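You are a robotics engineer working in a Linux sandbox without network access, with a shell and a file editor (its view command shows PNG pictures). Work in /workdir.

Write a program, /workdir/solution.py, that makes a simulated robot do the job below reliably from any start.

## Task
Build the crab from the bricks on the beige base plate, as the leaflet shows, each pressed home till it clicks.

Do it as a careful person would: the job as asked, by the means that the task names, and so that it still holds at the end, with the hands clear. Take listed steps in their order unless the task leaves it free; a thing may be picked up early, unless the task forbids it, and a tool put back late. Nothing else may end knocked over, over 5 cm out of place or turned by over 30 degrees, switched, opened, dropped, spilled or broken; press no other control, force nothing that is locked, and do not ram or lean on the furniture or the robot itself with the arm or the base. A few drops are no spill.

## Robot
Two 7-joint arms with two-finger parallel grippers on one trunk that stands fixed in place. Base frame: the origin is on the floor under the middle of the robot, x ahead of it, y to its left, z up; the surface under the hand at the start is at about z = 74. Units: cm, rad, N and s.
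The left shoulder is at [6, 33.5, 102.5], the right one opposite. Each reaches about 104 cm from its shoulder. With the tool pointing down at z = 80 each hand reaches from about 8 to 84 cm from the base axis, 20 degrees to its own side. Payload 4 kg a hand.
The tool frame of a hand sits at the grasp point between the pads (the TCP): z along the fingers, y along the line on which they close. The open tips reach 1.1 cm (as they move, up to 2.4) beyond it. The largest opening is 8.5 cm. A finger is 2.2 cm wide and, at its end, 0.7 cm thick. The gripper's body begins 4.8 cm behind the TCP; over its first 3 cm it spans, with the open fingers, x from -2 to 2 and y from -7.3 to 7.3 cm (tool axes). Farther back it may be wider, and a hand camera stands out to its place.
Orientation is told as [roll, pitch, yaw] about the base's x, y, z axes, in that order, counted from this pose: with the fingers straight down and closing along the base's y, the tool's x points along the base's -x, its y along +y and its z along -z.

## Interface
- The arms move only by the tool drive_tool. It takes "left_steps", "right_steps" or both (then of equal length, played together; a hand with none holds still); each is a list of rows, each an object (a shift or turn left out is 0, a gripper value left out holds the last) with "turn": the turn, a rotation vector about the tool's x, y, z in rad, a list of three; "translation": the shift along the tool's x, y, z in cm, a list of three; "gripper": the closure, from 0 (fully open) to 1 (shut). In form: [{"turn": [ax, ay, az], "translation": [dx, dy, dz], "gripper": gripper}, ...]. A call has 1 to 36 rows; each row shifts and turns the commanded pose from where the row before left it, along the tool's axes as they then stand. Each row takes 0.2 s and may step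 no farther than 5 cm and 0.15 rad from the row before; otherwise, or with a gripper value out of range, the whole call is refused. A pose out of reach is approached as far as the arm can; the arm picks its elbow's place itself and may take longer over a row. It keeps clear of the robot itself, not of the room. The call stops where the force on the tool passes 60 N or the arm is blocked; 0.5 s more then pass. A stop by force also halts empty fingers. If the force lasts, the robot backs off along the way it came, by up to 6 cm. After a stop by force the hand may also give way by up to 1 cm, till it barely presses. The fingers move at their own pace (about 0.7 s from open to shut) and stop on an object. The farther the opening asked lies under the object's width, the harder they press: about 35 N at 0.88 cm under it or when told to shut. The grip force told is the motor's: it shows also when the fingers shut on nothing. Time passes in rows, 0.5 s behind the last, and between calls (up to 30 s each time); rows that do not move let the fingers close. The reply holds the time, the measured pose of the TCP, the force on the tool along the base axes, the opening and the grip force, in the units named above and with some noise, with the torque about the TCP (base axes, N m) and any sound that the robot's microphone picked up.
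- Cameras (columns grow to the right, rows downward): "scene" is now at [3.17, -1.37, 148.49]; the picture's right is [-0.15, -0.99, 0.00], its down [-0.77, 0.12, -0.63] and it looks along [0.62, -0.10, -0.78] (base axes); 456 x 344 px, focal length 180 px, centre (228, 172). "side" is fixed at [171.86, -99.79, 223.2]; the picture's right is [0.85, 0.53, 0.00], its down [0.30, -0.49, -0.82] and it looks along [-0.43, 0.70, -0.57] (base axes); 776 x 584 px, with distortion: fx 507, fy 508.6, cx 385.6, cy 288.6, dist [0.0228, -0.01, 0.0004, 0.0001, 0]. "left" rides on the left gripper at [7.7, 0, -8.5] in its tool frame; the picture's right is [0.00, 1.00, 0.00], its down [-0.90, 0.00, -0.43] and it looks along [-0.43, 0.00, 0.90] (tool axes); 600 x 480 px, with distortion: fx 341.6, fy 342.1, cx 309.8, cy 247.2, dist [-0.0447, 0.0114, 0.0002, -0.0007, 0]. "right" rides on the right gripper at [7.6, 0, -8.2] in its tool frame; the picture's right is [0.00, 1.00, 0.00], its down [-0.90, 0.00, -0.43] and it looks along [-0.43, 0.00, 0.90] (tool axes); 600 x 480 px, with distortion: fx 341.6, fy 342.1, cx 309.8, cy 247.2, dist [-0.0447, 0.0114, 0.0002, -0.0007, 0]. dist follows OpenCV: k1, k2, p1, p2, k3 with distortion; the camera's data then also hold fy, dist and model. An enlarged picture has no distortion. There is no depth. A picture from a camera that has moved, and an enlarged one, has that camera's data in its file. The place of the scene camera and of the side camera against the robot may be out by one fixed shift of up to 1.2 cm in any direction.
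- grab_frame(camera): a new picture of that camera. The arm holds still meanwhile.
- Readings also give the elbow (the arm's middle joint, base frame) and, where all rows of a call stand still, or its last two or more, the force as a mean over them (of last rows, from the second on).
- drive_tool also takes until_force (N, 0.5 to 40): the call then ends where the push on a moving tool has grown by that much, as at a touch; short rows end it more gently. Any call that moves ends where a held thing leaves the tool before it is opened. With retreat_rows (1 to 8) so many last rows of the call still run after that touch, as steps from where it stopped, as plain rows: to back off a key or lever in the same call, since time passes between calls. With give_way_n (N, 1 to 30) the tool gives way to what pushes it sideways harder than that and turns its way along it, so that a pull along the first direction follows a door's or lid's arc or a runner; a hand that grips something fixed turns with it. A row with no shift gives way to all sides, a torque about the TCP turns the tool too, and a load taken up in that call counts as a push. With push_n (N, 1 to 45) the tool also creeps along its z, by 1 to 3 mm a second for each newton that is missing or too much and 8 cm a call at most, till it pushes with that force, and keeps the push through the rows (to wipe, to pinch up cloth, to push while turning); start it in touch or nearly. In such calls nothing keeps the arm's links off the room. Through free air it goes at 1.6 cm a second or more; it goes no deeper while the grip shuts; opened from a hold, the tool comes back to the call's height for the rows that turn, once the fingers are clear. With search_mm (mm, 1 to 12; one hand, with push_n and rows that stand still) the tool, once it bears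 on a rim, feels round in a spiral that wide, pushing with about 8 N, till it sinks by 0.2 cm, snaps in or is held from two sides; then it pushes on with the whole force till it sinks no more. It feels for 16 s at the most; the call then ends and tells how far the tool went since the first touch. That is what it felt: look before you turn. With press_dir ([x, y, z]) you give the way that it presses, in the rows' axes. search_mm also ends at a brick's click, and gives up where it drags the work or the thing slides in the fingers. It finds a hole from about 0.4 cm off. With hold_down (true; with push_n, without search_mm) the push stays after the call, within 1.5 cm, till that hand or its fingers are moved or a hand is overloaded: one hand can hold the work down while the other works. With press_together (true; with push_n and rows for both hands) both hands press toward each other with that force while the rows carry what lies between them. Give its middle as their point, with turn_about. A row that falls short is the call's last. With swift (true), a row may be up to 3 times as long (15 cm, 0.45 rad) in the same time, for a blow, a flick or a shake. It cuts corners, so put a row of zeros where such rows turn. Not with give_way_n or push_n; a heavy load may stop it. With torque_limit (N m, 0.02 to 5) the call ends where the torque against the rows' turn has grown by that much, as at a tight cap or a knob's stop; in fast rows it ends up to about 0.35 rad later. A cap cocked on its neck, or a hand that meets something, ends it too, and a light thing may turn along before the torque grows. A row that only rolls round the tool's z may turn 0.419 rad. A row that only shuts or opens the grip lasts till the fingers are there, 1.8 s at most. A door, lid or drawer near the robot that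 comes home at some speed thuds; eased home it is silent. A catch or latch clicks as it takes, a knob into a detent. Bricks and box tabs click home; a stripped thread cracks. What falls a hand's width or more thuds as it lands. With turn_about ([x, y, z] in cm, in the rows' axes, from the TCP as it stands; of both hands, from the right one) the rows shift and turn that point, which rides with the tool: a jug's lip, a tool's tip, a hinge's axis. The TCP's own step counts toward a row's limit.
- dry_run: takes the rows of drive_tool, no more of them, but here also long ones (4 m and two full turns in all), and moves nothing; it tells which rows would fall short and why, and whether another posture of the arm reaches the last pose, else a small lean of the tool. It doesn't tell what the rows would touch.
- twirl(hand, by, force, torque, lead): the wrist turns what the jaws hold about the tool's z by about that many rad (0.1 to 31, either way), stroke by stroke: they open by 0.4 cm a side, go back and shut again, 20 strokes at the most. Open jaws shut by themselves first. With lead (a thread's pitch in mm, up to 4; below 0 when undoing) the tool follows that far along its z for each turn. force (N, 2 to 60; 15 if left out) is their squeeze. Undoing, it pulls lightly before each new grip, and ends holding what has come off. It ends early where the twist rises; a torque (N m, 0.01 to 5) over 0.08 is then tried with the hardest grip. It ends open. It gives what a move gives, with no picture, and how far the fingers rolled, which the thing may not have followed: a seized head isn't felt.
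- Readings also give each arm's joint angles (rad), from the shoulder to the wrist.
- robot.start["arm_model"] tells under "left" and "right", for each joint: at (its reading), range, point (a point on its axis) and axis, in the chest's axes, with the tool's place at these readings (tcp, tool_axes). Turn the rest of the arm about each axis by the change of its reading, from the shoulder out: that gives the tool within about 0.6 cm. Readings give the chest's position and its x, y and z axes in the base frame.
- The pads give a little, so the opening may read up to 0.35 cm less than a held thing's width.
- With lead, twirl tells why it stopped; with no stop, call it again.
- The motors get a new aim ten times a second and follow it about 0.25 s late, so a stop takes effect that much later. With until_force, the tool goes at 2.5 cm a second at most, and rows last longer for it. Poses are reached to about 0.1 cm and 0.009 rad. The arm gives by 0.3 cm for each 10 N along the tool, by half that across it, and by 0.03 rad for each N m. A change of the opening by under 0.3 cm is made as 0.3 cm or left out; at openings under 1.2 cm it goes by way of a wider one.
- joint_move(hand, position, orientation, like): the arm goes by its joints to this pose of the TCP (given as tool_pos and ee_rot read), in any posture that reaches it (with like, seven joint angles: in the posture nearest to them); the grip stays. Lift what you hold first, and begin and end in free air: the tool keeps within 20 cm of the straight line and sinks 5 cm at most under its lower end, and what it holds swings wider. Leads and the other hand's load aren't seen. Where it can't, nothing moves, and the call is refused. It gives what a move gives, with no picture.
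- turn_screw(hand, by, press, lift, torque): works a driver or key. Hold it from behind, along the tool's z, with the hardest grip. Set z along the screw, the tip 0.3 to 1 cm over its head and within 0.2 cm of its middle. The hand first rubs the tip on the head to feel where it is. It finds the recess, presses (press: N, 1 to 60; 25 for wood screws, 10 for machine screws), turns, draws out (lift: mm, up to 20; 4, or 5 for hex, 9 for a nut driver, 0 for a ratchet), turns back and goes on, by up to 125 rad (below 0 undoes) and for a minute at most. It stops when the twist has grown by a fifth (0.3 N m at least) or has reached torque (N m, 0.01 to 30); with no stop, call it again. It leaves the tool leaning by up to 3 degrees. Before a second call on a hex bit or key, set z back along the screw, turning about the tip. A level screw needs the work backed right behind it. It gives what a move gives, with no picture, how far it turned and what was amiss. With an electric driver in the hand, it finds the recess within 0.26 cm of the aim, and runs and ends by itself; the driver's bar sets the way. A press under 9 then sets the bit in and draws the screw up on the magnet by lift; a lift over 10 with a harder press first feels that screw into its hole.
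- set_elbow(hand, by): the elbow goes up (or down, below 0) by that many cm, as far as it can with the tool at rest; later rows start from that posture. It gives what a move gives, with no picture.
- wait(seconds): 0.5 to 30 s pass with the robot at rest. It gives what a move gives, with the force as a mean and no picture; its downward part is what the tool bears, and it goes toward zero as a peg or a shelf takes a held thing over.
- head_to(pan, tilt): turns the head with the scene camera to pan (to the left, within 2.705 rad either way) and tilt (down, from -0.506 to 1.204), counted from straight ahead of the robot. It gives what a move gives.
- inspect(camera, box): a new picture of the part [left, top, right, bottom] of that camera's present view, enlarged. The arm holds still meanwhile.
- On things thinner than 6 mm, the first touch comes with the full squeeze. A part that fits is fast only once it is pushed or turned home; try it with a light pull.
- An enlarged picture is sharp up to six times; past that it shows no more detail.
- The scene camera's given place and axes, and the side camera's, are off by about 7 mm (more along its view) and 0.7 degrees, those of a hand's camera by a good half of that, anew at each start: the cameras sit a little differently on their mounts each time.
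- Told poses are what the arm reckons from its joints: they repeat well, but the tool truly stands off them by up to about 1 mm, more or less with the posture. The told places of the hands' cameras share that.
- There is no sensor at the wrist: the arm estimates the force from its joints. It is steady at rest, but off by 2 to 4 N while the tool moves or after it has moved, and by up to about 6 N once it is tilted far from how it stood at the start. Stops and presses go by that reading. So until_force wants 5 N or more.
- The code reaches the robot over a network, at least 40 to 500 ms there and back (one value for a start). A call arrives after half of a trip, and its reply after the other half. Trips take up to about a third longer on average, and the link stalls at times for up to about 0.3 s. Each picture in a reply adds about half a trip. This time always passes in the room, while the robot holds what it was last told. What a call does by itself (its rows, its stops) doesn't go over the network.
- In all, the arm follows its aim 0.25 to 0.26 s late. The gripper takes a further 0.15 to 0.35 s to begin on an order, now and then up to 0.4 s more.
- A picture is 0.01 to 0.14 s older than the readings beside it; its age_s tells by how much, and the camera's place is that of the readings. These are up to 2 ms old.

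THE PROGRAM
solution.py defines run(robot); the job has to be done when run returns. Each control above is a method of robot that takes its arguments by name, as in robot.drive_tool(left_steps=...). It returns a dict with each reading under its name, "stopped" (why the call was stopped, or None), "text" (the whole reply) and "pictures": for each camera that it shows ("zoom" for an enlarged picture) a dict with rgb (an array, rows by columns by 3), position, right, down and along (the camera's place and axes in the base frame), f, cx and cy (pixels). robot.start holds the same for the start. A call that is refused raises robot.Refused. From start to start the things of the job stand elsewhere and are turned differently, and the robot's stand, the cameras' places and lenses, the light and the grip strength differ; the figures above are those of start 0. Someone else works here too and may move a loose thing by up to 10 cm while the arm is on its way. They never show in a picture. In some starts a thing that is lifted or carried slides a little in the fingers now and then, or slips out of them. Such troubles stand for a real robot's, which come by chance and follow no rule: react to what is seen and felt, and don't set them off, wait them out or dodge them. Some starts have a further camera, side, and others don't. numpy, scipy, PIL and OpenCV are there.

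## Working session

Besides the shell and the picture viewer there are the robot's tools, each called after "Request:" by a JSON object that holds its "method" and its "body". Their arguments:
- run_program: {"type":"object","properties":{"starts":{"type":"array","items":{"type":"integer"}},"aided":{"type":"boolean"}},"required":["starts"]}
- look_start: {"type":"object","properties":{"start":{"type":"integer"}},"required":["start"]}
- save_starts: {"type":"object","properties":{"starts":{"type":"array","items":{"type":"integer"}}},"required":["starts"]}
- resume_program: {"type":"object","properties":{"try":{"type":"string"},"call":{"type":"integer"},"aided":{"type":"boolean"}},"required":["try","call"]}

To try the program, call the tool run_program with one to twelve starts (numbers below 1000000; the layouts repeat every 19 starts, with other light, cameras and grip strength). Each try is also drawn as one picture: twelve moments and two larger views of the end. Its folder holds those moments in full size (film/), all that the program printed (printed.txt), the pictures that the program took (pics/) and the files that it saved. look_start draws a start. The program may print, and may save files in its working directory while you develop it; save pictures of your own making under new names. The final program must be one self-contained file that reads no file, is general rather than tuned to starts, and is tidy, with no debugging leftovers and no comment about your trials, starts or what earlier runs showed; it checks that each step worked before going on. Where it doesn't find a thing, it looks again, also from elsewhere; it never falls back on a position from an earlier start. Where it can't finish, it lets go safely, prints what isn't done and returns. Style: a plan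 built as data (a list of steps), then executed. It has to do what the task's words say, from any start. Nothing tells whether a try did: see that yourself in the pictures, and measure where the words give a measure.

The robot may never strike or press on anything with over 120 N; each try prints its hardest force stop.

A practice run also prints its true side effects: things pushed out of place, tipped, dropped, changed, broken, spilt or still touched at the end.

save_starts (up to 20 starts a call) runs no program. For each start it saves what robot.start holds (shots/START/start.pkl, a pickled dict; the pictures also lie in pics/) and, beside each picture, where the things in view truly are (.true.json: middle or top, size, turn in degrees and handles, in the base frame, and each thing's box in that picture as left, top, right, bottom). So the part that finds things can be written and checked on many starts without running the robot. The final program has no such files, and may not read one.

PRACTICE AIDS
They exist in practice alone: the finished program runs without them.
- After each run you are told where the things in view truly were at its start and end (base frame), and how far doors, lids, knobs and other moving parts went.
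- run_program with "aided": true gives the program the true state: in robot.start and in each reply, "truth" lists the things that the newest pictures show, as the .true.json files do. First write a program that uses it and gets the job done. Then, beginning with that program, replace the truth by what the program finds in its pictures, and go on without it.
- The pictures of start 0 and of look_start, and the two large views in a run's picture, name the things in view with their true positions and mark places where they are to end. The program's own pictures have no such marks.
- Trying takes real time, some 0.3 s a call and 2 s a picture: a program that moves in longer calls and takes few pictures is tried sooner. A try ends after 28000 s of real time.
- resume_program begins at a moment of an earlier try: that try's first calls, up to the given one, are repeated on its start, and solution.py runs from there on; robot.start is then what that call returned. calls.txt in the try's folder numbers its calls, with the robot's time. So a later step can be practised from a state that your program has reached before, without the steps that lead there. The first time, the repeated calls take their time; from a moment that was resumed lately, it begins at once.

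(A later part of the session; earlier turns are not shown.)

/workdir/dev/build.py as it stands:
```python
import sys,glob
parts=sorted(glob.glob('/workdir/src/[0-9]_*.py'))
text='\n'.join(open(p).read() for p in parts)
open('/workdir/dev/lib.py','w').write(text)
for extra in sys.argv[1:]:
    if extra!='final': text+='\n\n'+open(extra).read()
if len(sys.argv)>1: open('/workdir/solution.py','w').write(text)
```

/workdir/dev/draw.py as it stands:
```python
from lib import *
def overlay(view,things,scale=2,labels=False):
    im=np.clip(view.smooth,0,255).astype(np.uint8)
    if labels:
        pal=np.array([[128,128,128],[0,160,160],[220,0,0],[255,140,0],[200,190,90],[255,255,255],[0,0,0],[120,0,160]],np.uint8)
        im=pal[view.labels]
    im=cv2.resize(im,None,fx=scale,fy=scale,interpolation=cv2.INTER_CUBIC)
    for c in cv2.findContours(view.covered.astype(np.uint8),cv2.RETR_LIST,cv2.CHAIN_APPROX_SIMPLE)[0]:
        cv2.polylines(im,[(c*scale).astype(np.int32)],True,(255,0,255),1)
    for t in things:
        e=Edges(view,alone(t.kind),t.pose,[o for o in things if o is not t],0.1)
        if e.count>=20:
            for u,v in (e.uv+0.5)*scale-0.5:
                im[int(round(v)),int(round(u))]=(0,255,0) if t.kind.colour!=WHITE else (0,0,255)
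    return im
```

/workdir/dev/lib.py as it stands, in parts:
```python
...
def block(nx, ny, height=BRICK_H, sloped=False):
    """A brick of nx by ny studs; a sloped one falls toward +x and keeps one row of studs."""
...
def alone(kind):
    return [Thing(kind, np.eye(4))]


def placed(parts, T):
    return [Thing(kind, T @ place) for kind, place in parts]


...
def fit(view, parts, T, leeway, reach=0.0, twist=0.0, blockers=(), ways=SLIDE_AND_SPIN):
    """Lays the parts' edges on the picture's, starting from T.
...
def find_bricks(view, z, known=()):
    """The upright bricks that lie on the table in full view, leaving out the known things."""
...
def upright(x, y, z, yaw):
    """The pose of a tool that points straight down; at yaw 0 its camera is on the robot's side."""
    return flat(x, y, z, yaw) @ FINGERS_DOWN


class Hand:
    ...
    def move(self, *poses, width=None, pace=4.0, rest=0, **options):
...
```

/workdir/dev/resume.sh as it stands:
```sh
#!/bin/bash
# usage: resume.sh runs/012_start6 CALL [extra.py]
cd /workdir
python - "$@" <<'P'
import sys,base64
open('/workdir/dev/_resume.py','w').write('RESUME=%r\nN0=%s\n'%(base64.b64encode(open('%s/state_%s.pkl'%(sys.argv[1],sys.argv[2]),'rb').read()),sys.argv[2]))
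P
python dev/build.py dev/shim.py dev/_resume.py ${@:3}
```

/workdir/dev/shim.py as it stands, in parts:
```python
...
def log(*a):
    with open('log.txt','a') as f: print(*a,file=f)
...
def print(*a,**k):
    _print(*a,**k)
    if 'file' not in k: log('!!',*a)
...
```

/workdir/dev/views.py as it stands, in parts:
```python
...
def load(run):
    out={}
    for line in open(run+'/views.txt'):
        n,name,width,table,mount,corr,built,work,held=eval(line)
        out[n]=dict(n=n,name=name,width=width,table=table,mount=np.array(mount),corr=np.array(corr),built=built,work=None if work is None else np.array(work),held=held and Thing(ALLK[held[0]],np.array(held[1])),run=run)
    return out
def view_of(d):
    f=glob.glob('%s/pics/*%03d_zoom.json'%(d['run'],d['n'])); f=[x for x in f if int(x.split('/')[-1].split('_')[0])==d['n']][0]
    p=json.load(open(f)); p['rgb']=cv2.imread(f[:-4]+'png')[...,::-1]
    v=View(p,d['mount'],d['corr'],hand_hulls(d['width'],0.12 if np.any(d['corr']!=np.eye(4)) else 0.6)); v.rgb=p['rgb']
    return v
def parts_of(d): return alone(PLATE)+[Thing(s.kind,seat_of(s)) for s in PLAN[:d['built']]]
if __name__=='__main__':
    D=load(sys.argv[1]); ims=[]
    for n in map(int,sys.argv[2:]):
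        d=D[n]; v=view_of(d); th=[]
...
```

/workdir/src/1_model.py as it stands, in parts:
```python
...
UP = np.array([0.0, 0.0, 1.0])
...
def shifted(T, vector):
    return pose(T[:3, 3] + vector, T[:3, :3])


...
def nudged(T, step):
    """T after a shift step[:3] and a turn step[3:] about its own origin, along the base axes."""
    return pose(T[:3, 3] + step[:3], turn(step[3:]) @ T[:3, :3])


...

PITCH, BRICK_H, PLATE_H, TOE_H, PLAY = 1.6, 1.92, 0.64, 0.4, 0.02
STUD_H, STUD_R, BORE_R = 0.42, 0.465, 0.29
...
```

View /workdir/dev/a.png

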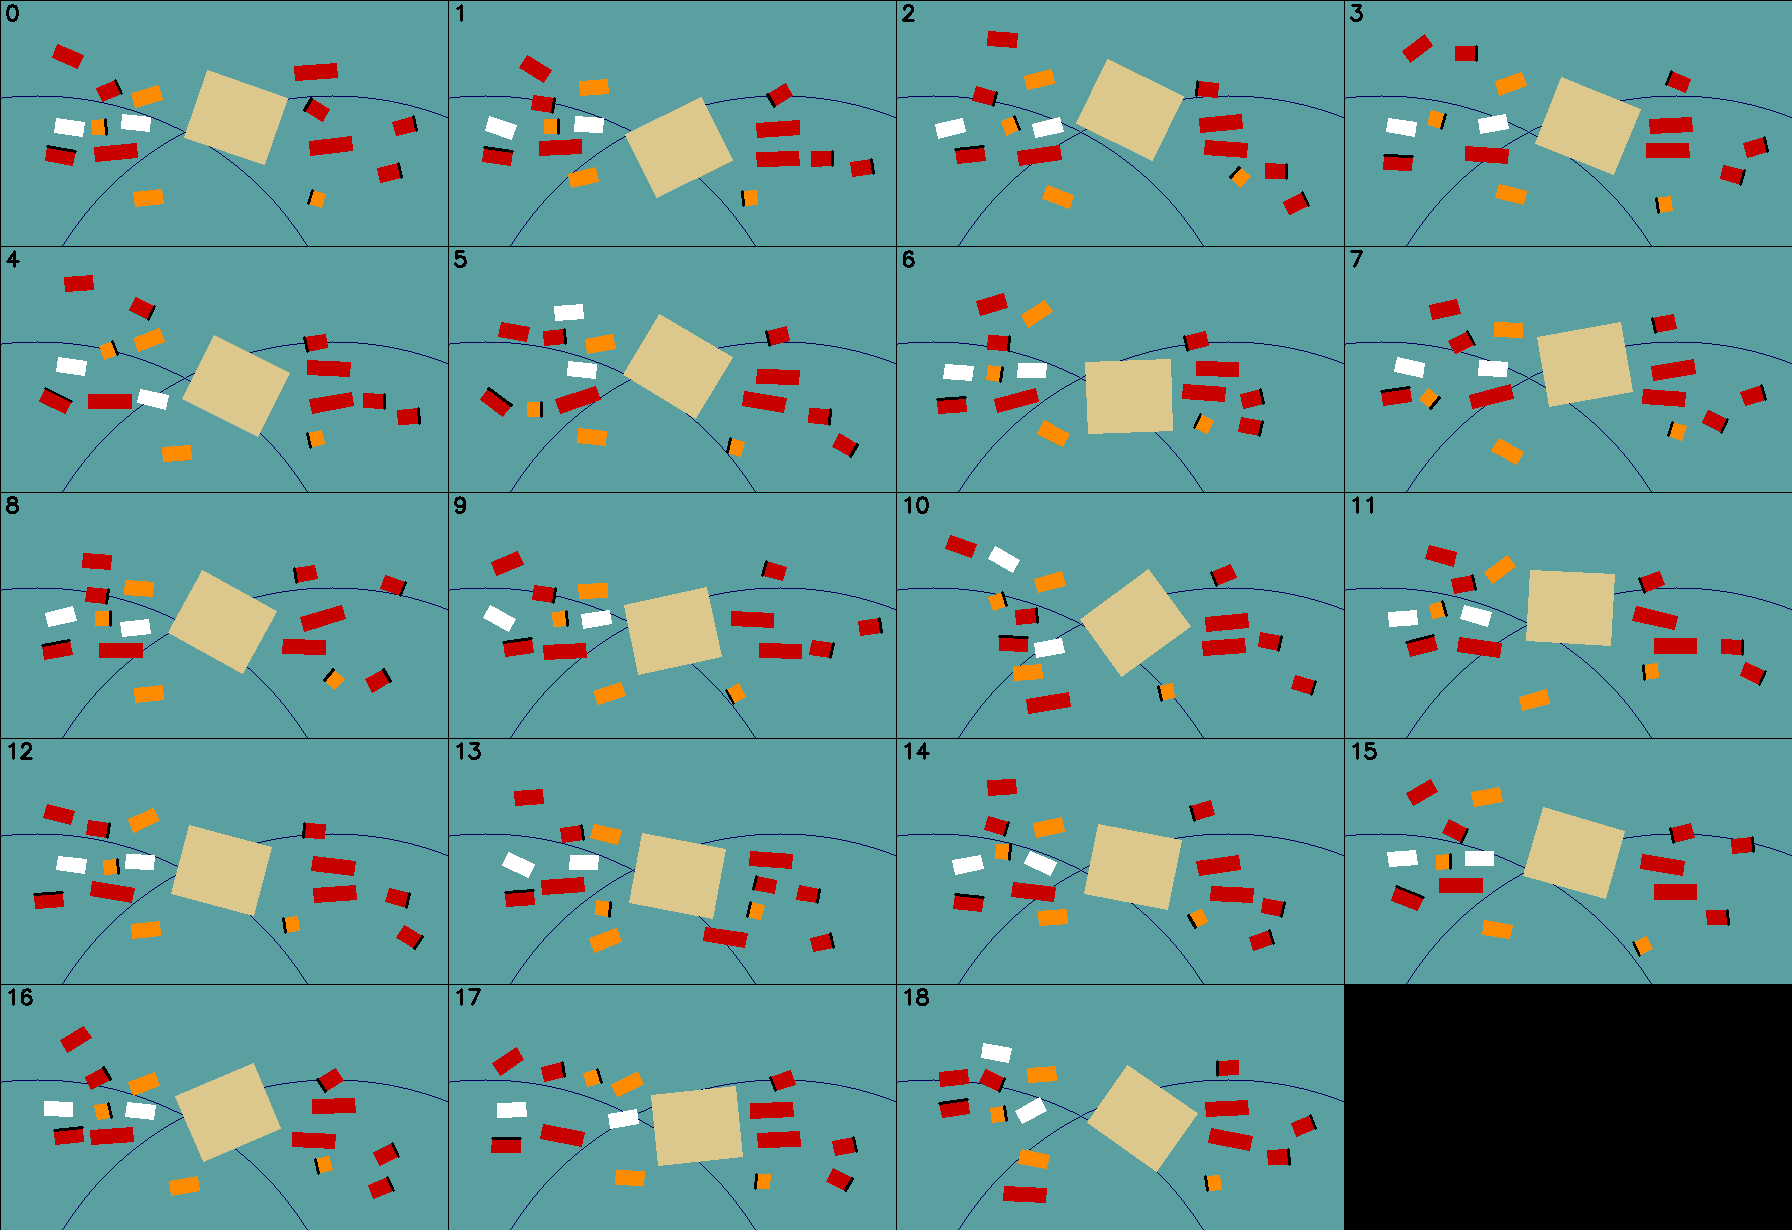

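```bash
cd /workdir; python - <<'E'
s=open('dev/views.py').read()
s=s.replace("    for line in open(run+'/views.txt'):\n","    lines=open(run+'/views.txt').readlines()\n    files=sorted(glob.glob(run+'/pics/*_zoom.json'),key=lambda f:int(f.split('/')[-1].split('_')[0]))[-len(lines):]\n    assert len(files)==len(lines),(len(files),len(lines))\n    for line,file in zip(lines,files):\n")
s=s.replace("run=run)","file=file)")
a=s.index("    f=glob.glob('%s"); b=s.index("    p=json.load")
s=s[:a]+"    f=d['file']\n"+s[b:]
s=s.replace("if __name__=='__main__':\n","if __name__=='__main__':\n    import os; os.system('rm -f /workdir/dev/a.png')\n")
open('dev/views.py','w').write(s)
E
python dev/views.py runs/013_start6 172 176; sed -n '170,176p' runs/013_start6/calls.txt; ls runs/013_start6
```

```text
170 274.3 s drive_tool
171 279.6 s drive_tool
172 279.7 s inspect
173 280.9 s drive_tool
174 282.7 s drive_tool
175 283.6 s drive_tool
176 283.7 s inspect
calls.txt
film
film.png
log.txt
pics
printed.txt
solution.py
state_115.pkl
state_159.pkl
state_203.pkl
state_41.pkl
views.txt
```

View /workdir/dev/a.png

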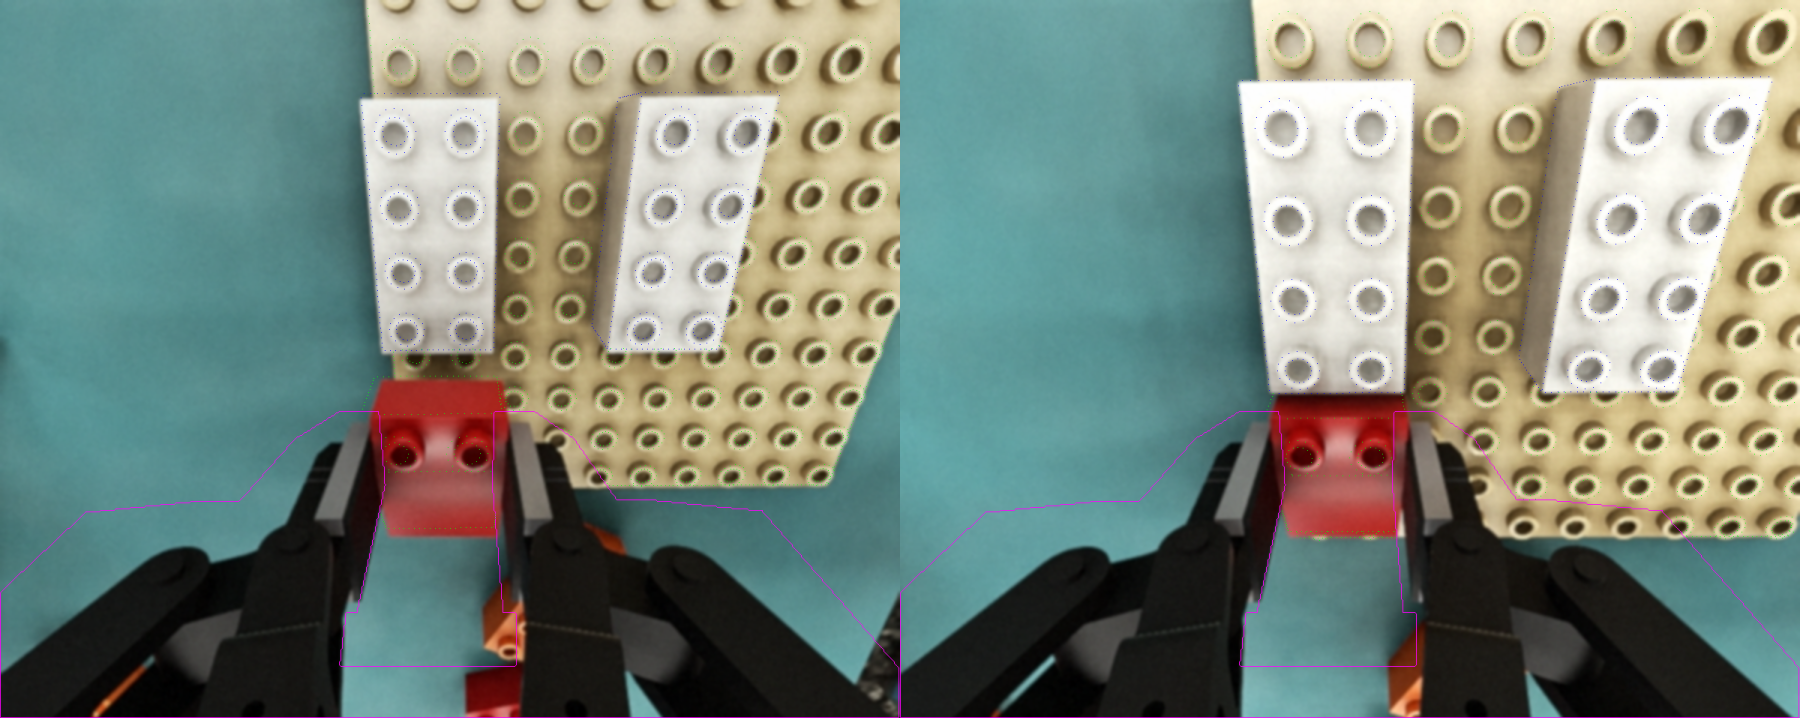

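```bash
cd /workdir; sed -i 's/im\[int(round(v)),int(round(u))\]=(0,255,0) if t.kind.colour!=WHITE else (0,0,255)/im[int(v):int(v)+scale,int(u):int(u)+scale]=(0,255,0) if t.kind.colour not in (WHITE,BEIGE) else (0,0,255)/' dev/draw.py
cat > dev/t7.py <<'E'
from views import *
import lib
D=load('/workdir/runs/013_start6')
res={}
for n in (25,41,51,68,118,161,205):
    v=view_of(D[n]); B=find_bricks(v,74.0,placed(parts_of(D[n]),D[n]['work']))
    print(n,[b.kind.name for b in B])
    for b in B:
        if b.kind.hold:
            nx,ny=np.rint(b.kind.shape.size[:2]/0.8).astype(int); row=[]
            for toe in (0.2,0.3,0.4,0.5,0.55,0.6,0.65,0.7,0.8):
                lib.TOE_H=toe; k=b.kind._replace(shape=block(nx,ny,sloped=True))
                r=fit(v,alone(k),b.pose,(0.3,0.05,0.003,0.05),0.1,0.02); row.append(round(r.evidence))
            lib.TOE_H=.4
            print('  ',b.kind.name,row)
E
cd dev; python t7.py
```

```text
25 ['red 2x6 brick', 'red 2x3 sloped brick', 'orange 2x4 brick', 'orange 2x2 sloped brick', 'white 2x4 brick', 'white 2x2 brick', 'black round brick']
   red 2x3 sloped brick [47, 55, 68, 78, 82, 84, 85, 83, 80]
   orange 2x2 sloped brick [59, 64, 64, 72, 72, 71, 74, 75, 75]
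41 ['red 2x6 brick', 'orange 2x4 brick', 'white 2x2 brick']
51 ['orange 2x4 brick', 'white 2x2 brick']
68 ['red 2x4 sloped brick', 'orange 2x2 sloped brick', 'white 2x4 brick', 'black round brick']
   red 2x4 sloped brick [112, 101, 99, 111, 120, 124, 131, 130, 120]
   orange 2x2 sloped brick [54, 54, 57, 59, 61, 66, 73, 77, 70]
118 ['red 2x3 sloped brick', 'orange 2x2 sloped brick', 'white 2x4 brick']
   red 2x3 sloped brick [75, 71, 74, 84, 85, 87, 88, 88, 87]
   orange 2x2 sloped brick [49, 48, 55, 64, 68, 69, 71, 68, 64]
161 ['red 2x3 sloped brick', 'red 2x3 sloped brick', 'red 2x4 sloped brick', 'white 2x2 brick']
   red 2x3 sloped brick [48, 46, 52, 60, 65, 65, 65, 63, 54]
   red 2x3 sloped brick [42, 43, 51, 59, 62, 63, 63, 61, 53]
   red 2x4 sloped brick [71, 65, 68, 80, 85, 90, 89, 87, 81]
205 ['red 2x3 sloped brick', 'red 2x4 sloped brick', 'red 2x6 brick']
   red 2x3 sloped brick [43, 44, 49, 55, 61, 62, 66, 66, 57]
   red 2x4 sloped brick [69, 58, 59, 71, 84, 92, 97, 97, 79]
```

```bash
cd /workdir; sed -i 's/PITCH, BRICK_H, PLATE_H, TOE_H, PLAY = 1.6, 1.92, 0.64, 0.4, 0.02/PITCH, BRICK_H, PLATE_H, TOE_H, PLAY = 1.6, 1.92, 0.64, 0.64, 0.02/' src/1_model.py
cat > dev/_hook.py <<'E'
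def HOOK(job):
    h=job.builder
    h.move(upright(62,-11,84,-0.5),rest=2)
    for d in ([0.025,0,0,0,0,0],[0,0.025,0,0,0,0],[0,0,0,0.002,0,0]):
        for i in range(10): h.move(nudged(h.aim,np.array(d))); log('aim',h.aim[:3,3].round(3))
    base=h.aim
    for i in range(10):
        T=shifted(base,np.array([0.025*i,-0.025*i,0]))
        h.move(shifted(T,0.5*UP),T); log('aim',h.aim[:3,3].round(3))
E
dev/resume.sh runs/013_start6 41 dev/_hook.py
```

```text
(no output)
```

Request:
{"method": "resume_program", "body": {"try": "runs/013_start6", "call": 41}}

```text
start 6: the program ran to its end; ended at 128 s after 41 calls; force stops 0; side effects: none; picture: runs/014_start6/film.png
truly, at the start (base frame, cm): beige base plate middle [65.8, -11.0, 74.5], turned -88.0 degrees; white two-by-four brick middle [71.2, 27.8, 75.2], turned 85.0 degrees; white two-by-four brick middle [71.7, 11.1, 75.2], turned -91.0 degrees; red two-by-three sloped brick middle [58.9, -38.6, 75.2], turned -101.0 degrees; red two-by-three sloped brick middle [78.0, 18.7, 75.2], turned -94.0 degrees; red two-by-three sloped brick middle [78.4, -26.3, 75.2], turned 104.0 degrees; red two-by-three sloped brick middle [65.2, -38.9, 75.2], turned -76.0 degrees; orange two-by-four brick middle [84.6, 10.0, 75.2], turned -57.0 degrees; orange two-by-four brick middle [57.3, 6.2, 75.2], turned 61.0 degrees; orange two-by-two sloped brick middle [59.6, -28.0, 75.2], turned 64.0 degrees; orange two-by-two sloped brick middle [71.1, 19.7, 75.2], turned -98.0 degrees; red two-by-six brick middle [72.0, -31.1, 75.2], turned -91.0 degrees; red two-by-six brick middle [66.5, -28.0, 75.2], turned -94.0 degrees; red two-by-six brick middle [64.9, 14.6, 75.2], turned -75.0 degrees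; red two-by-four brick middle [86.7, 20.2, 75.2], turned 107.0 degrees; red two-by-four sloped brick middle [63.8, 29.2, 75.2], turned 4.0 degrees
truly, at the end (base frame, cm): beige base plate middle [65.8, -11.0, 74.5], turned -88.0 degrees; white two-by-four brick middle [71.2, 27.8, 75.2], turned 85.0 degrees; white two-by-four brick middle [71.7, 11.1, 75.2], turned -91.0 degrees; red two-by-three sloped brick middle [58.9, -38.6, 75.2], turned -101.0 degrees; red two-by-three sloped brick middle [78.0, 18.7, 75.2], turned -94.0 degrees; red two-by-three sloped brick middle [78.4, -26.3, 75.2], turned 104.0 degrees; red two-by-three sloped brick middle [65.2, -38.9, 75.2], turned -76.0 degrees; orange two-by-four brick middle [84.6, 10.0, 75.2], turned -57.0 degrees; orange two-by-four brick middle [57.3, 6.2, 75.2], turned 61.0 degrees; orange two-by-two sloped brick middle [59.6, -28.0, 75.2], turned 64.0 degrees; orange two-by-two sloped brick middle [71.1, 19.7, 75.2], turned -98.0 degrees; red two-by-six brick middle [72.0, -31.1, 75.2], turned -91.0 degrees; red two-by-six brick middle [66.5, -28.0, 75.2], turned -94.0 degrees; red two-by-six brick middle [64.9, 14.6, 75.2], turned -75.0 degrees; red two-by-four brick middle [86.7, 20.2, 75.2], turned 107.0 degrees; red two-by-four sloped brick middle [63.8, 29.2, 75.2], turned 4.0 degrees
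```

```bash
cd /workdir; dev/L | paste - - | sed 's/F \[.*w [0-9. ]*//' | cut -c1-150
```

```text
    .42 95 r 30 [61.92, -10.87, 83.87] [-0.001, -0.004, -0.499] 
aim [ 62.025 -11.     84.   ]	    .44 97 r 1 [62.04, -10.89, 83.87] [-0.001, -0.004, -0.501] 
aim [ 62.05 -11.    84.  ]	    .45 97 r 1 [62.05, -10.88, 83.87] [-0.001, -0.004, -0.501] 
aim [ 62.075 -11.     84.   ]	    .46 98 r 1 [62.05, -10.88, 83.88] [0.0, -0.004, -0.501] 
aim [ 62.1 -11.   84. ]	    .47 99 r 1 [62.05, -10.88, 83.88] [-0.001, -0.004, -0.501] 
aim [ 62.125 -11.     84.   ]	    .48 100 r 1 [62.05, -10.88, 83.88] [-0.001, -0.004, -0.501] 
aim [ 62.15 -11.    84.  ]	    .49 100 r 1 [62.13, -11.0, 83.87] [-0.001, -0.004, -0.501] 
aim [ 62.175 -11.     84.   ]	    .50 101 r 1 [62.13, -10.99, 83.88] [-0.001, -0.004, -0.499] 
aim [ 62.2 -11.   84. ]	    .51 102 r 1 [62.13, -10.99, 83.88] [-0.001, -0.004, -0.501] 
aim [ 62.225 -11.     84.   ]	    .52 103 r 1 [62.13, -10.99, 83.88] [-0.001, -0.004, -0.501] 
aim [ 62.25 -11.    84.  ]	    .53 104 r 1 [62.24, -10.88, 83.88] [-0.001, -0.004, -0.499] 
aim [ 62.25  -10.975  84.   ]	    .54 104 r 1 [62.24, -10.89, 83.89] [-0.001, -0.004, -0.499] 
aim [ 62.25 -10.95  84.  ]	    .55 105 r 1 [62.25, -10.89, 83.89] [-0.001, -0.004, -0.501] 
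aim [ 62.25  -10.925  84.   ]	    .56 106 r 1 [62.24, -10.89, 83.89] [-0.001, -0.004, -0.501] 
aim [ 62.25 -10.9   84.  ]	    .57 107 r 1 [62.24, -10.81, 83.91] [0.0, -0.004, -0.501] 
aim [ 62.25  -10.875  84.   ]	    .58 108 r 1 [62.22, -10.8, 83.87] [-0.001, -0.004, -0.501] 
aim [ 62.25 -10.85  84.  ]	    .59 108 r 1 [62.23, -10.8, 83.88] [-0.001, -0.004, -0.501] 
aim [ 62.25  -10.825  84.   ]	    .60 109 r 1 [62.23, -10.8, 83.88] [-0.001, -0.004, -0.501] 
aim [ 62.25 -10.8   84.  ]	    .61 110 r 1 [62.23, -10.8, 83.88] [-0.001, -0.004, -0.501] 
aim [ 62.25  -10.775  84.   ]	    .62 111 r 1 [62.26, -10.68, 83.89] [-0.001, -0.004, -0.501] 
aim [ 62.25 -10.75  84.  ]	    .63 111 r 1 [62.26, -10.69, 83.88] [-0.001, -0.004, -0.501] 
aim [ 62.25 -10.75  84.  ]	    .64 112 r 1 [62.26, -10.69, 83.89] [-0.001, -0.004, -0.501] 
aim [ 62.25 -10.75  84.  ]	    .65 113 r 1 [62.25, -10.69, 83.9] [0.007, 0.0, -0.499] 
aim [ 62.25 -10.75  84.  ]	    .66 114 r 1 [62.26, -10.7, 83.9] [0.007, 0.0, -0.501] 
aim [ 62.25 -10.75  84.  ]	    .67 114 r 1 [62.26, -10.7, 83.89] [0.007, 0.0, -0.501] 
aim [ 62.25 -10.75  84.  ]	    .68 115 r 1 [62.26, -10.7, 83.89] [0.007, 0.0, -0.501] 
aim [ 62.25 -10.75  84.  ]	    .69 116 r 1 [62.27, -10.7, 83.9] [0.016, 0.005, -0.499] 
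aim [ 62.25 -10.75  84.  ]	    .70 117 r 1 [62.26, -10.71, 83.9] [0.016, 0.005, -0.501] 
aim [ 62.25 -10.75  84.  ]	    .71 118 r 1 [62.26, -10.71, 83.89] [0.014, 0.005, -0.501] 
aim [ 62.25 -10.75  84.  ]	    .72 118 r 1 [62.26, -10.71, 83.9] [0.014, 0.005, -0.501] 
aim [ 62.25 -10.75  84.  ]	    .73 119 r 2 [62.24, -10.72, 83.91] [0.014, 0.005, -0.501] 
aim [ 62.25 -10.75  84.  ]	    .74 120 r 2 [62.21, -10.74, 83.91] [0.014, 0.005, -0.501] 
aim [ 62.275 -10.775  84.   ]	    .75 121 r 2 [62.23, -10.74, 83.86] [0.014, 0.005, -0.501] 
aim [ 62.3 -10.8  84. ]	    .76 122 r 2 [62.28, -10.74, 83.84] [0.014, 0.005, -0.501] 
aim [ 62.325 -10.825  84.   ]	    .77 123 r 2 [62.31, -10.81, 83.88] [0.014, 0.005, -0.501] 
aim [ 62.35 -10.85  84.  ]	    .78 124 r 2 [62.29, -10.81, 83.85] [0.014, 0.005, -0.501] 
aim [ 62.375 -10.875  84.   ]	    .79 125 r 2 [62.31, -10.83, 83.85] [0.014, 0.005, -0.499] 
aim [ 62.4 -10.9  84. ]	    .80 126 r 2 [62.35, -10.85, 83.81] [0.014, 0.005, -0.501] 
aim [ 62.425 -10.925  84.   ]	    .81 127 r 2 [62.41, -10.9, 83.87] [0.014, 0.005, -0.501] 
aim [ 62.45 -10.95  84.  ]	    .82 128 r 2 [62.41, -10.93, 83.86] [0.014, 0.005, -0.501] 
aim [ 62.475 -10.975  84.   ]	end #82 107s real, cpu 1
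```

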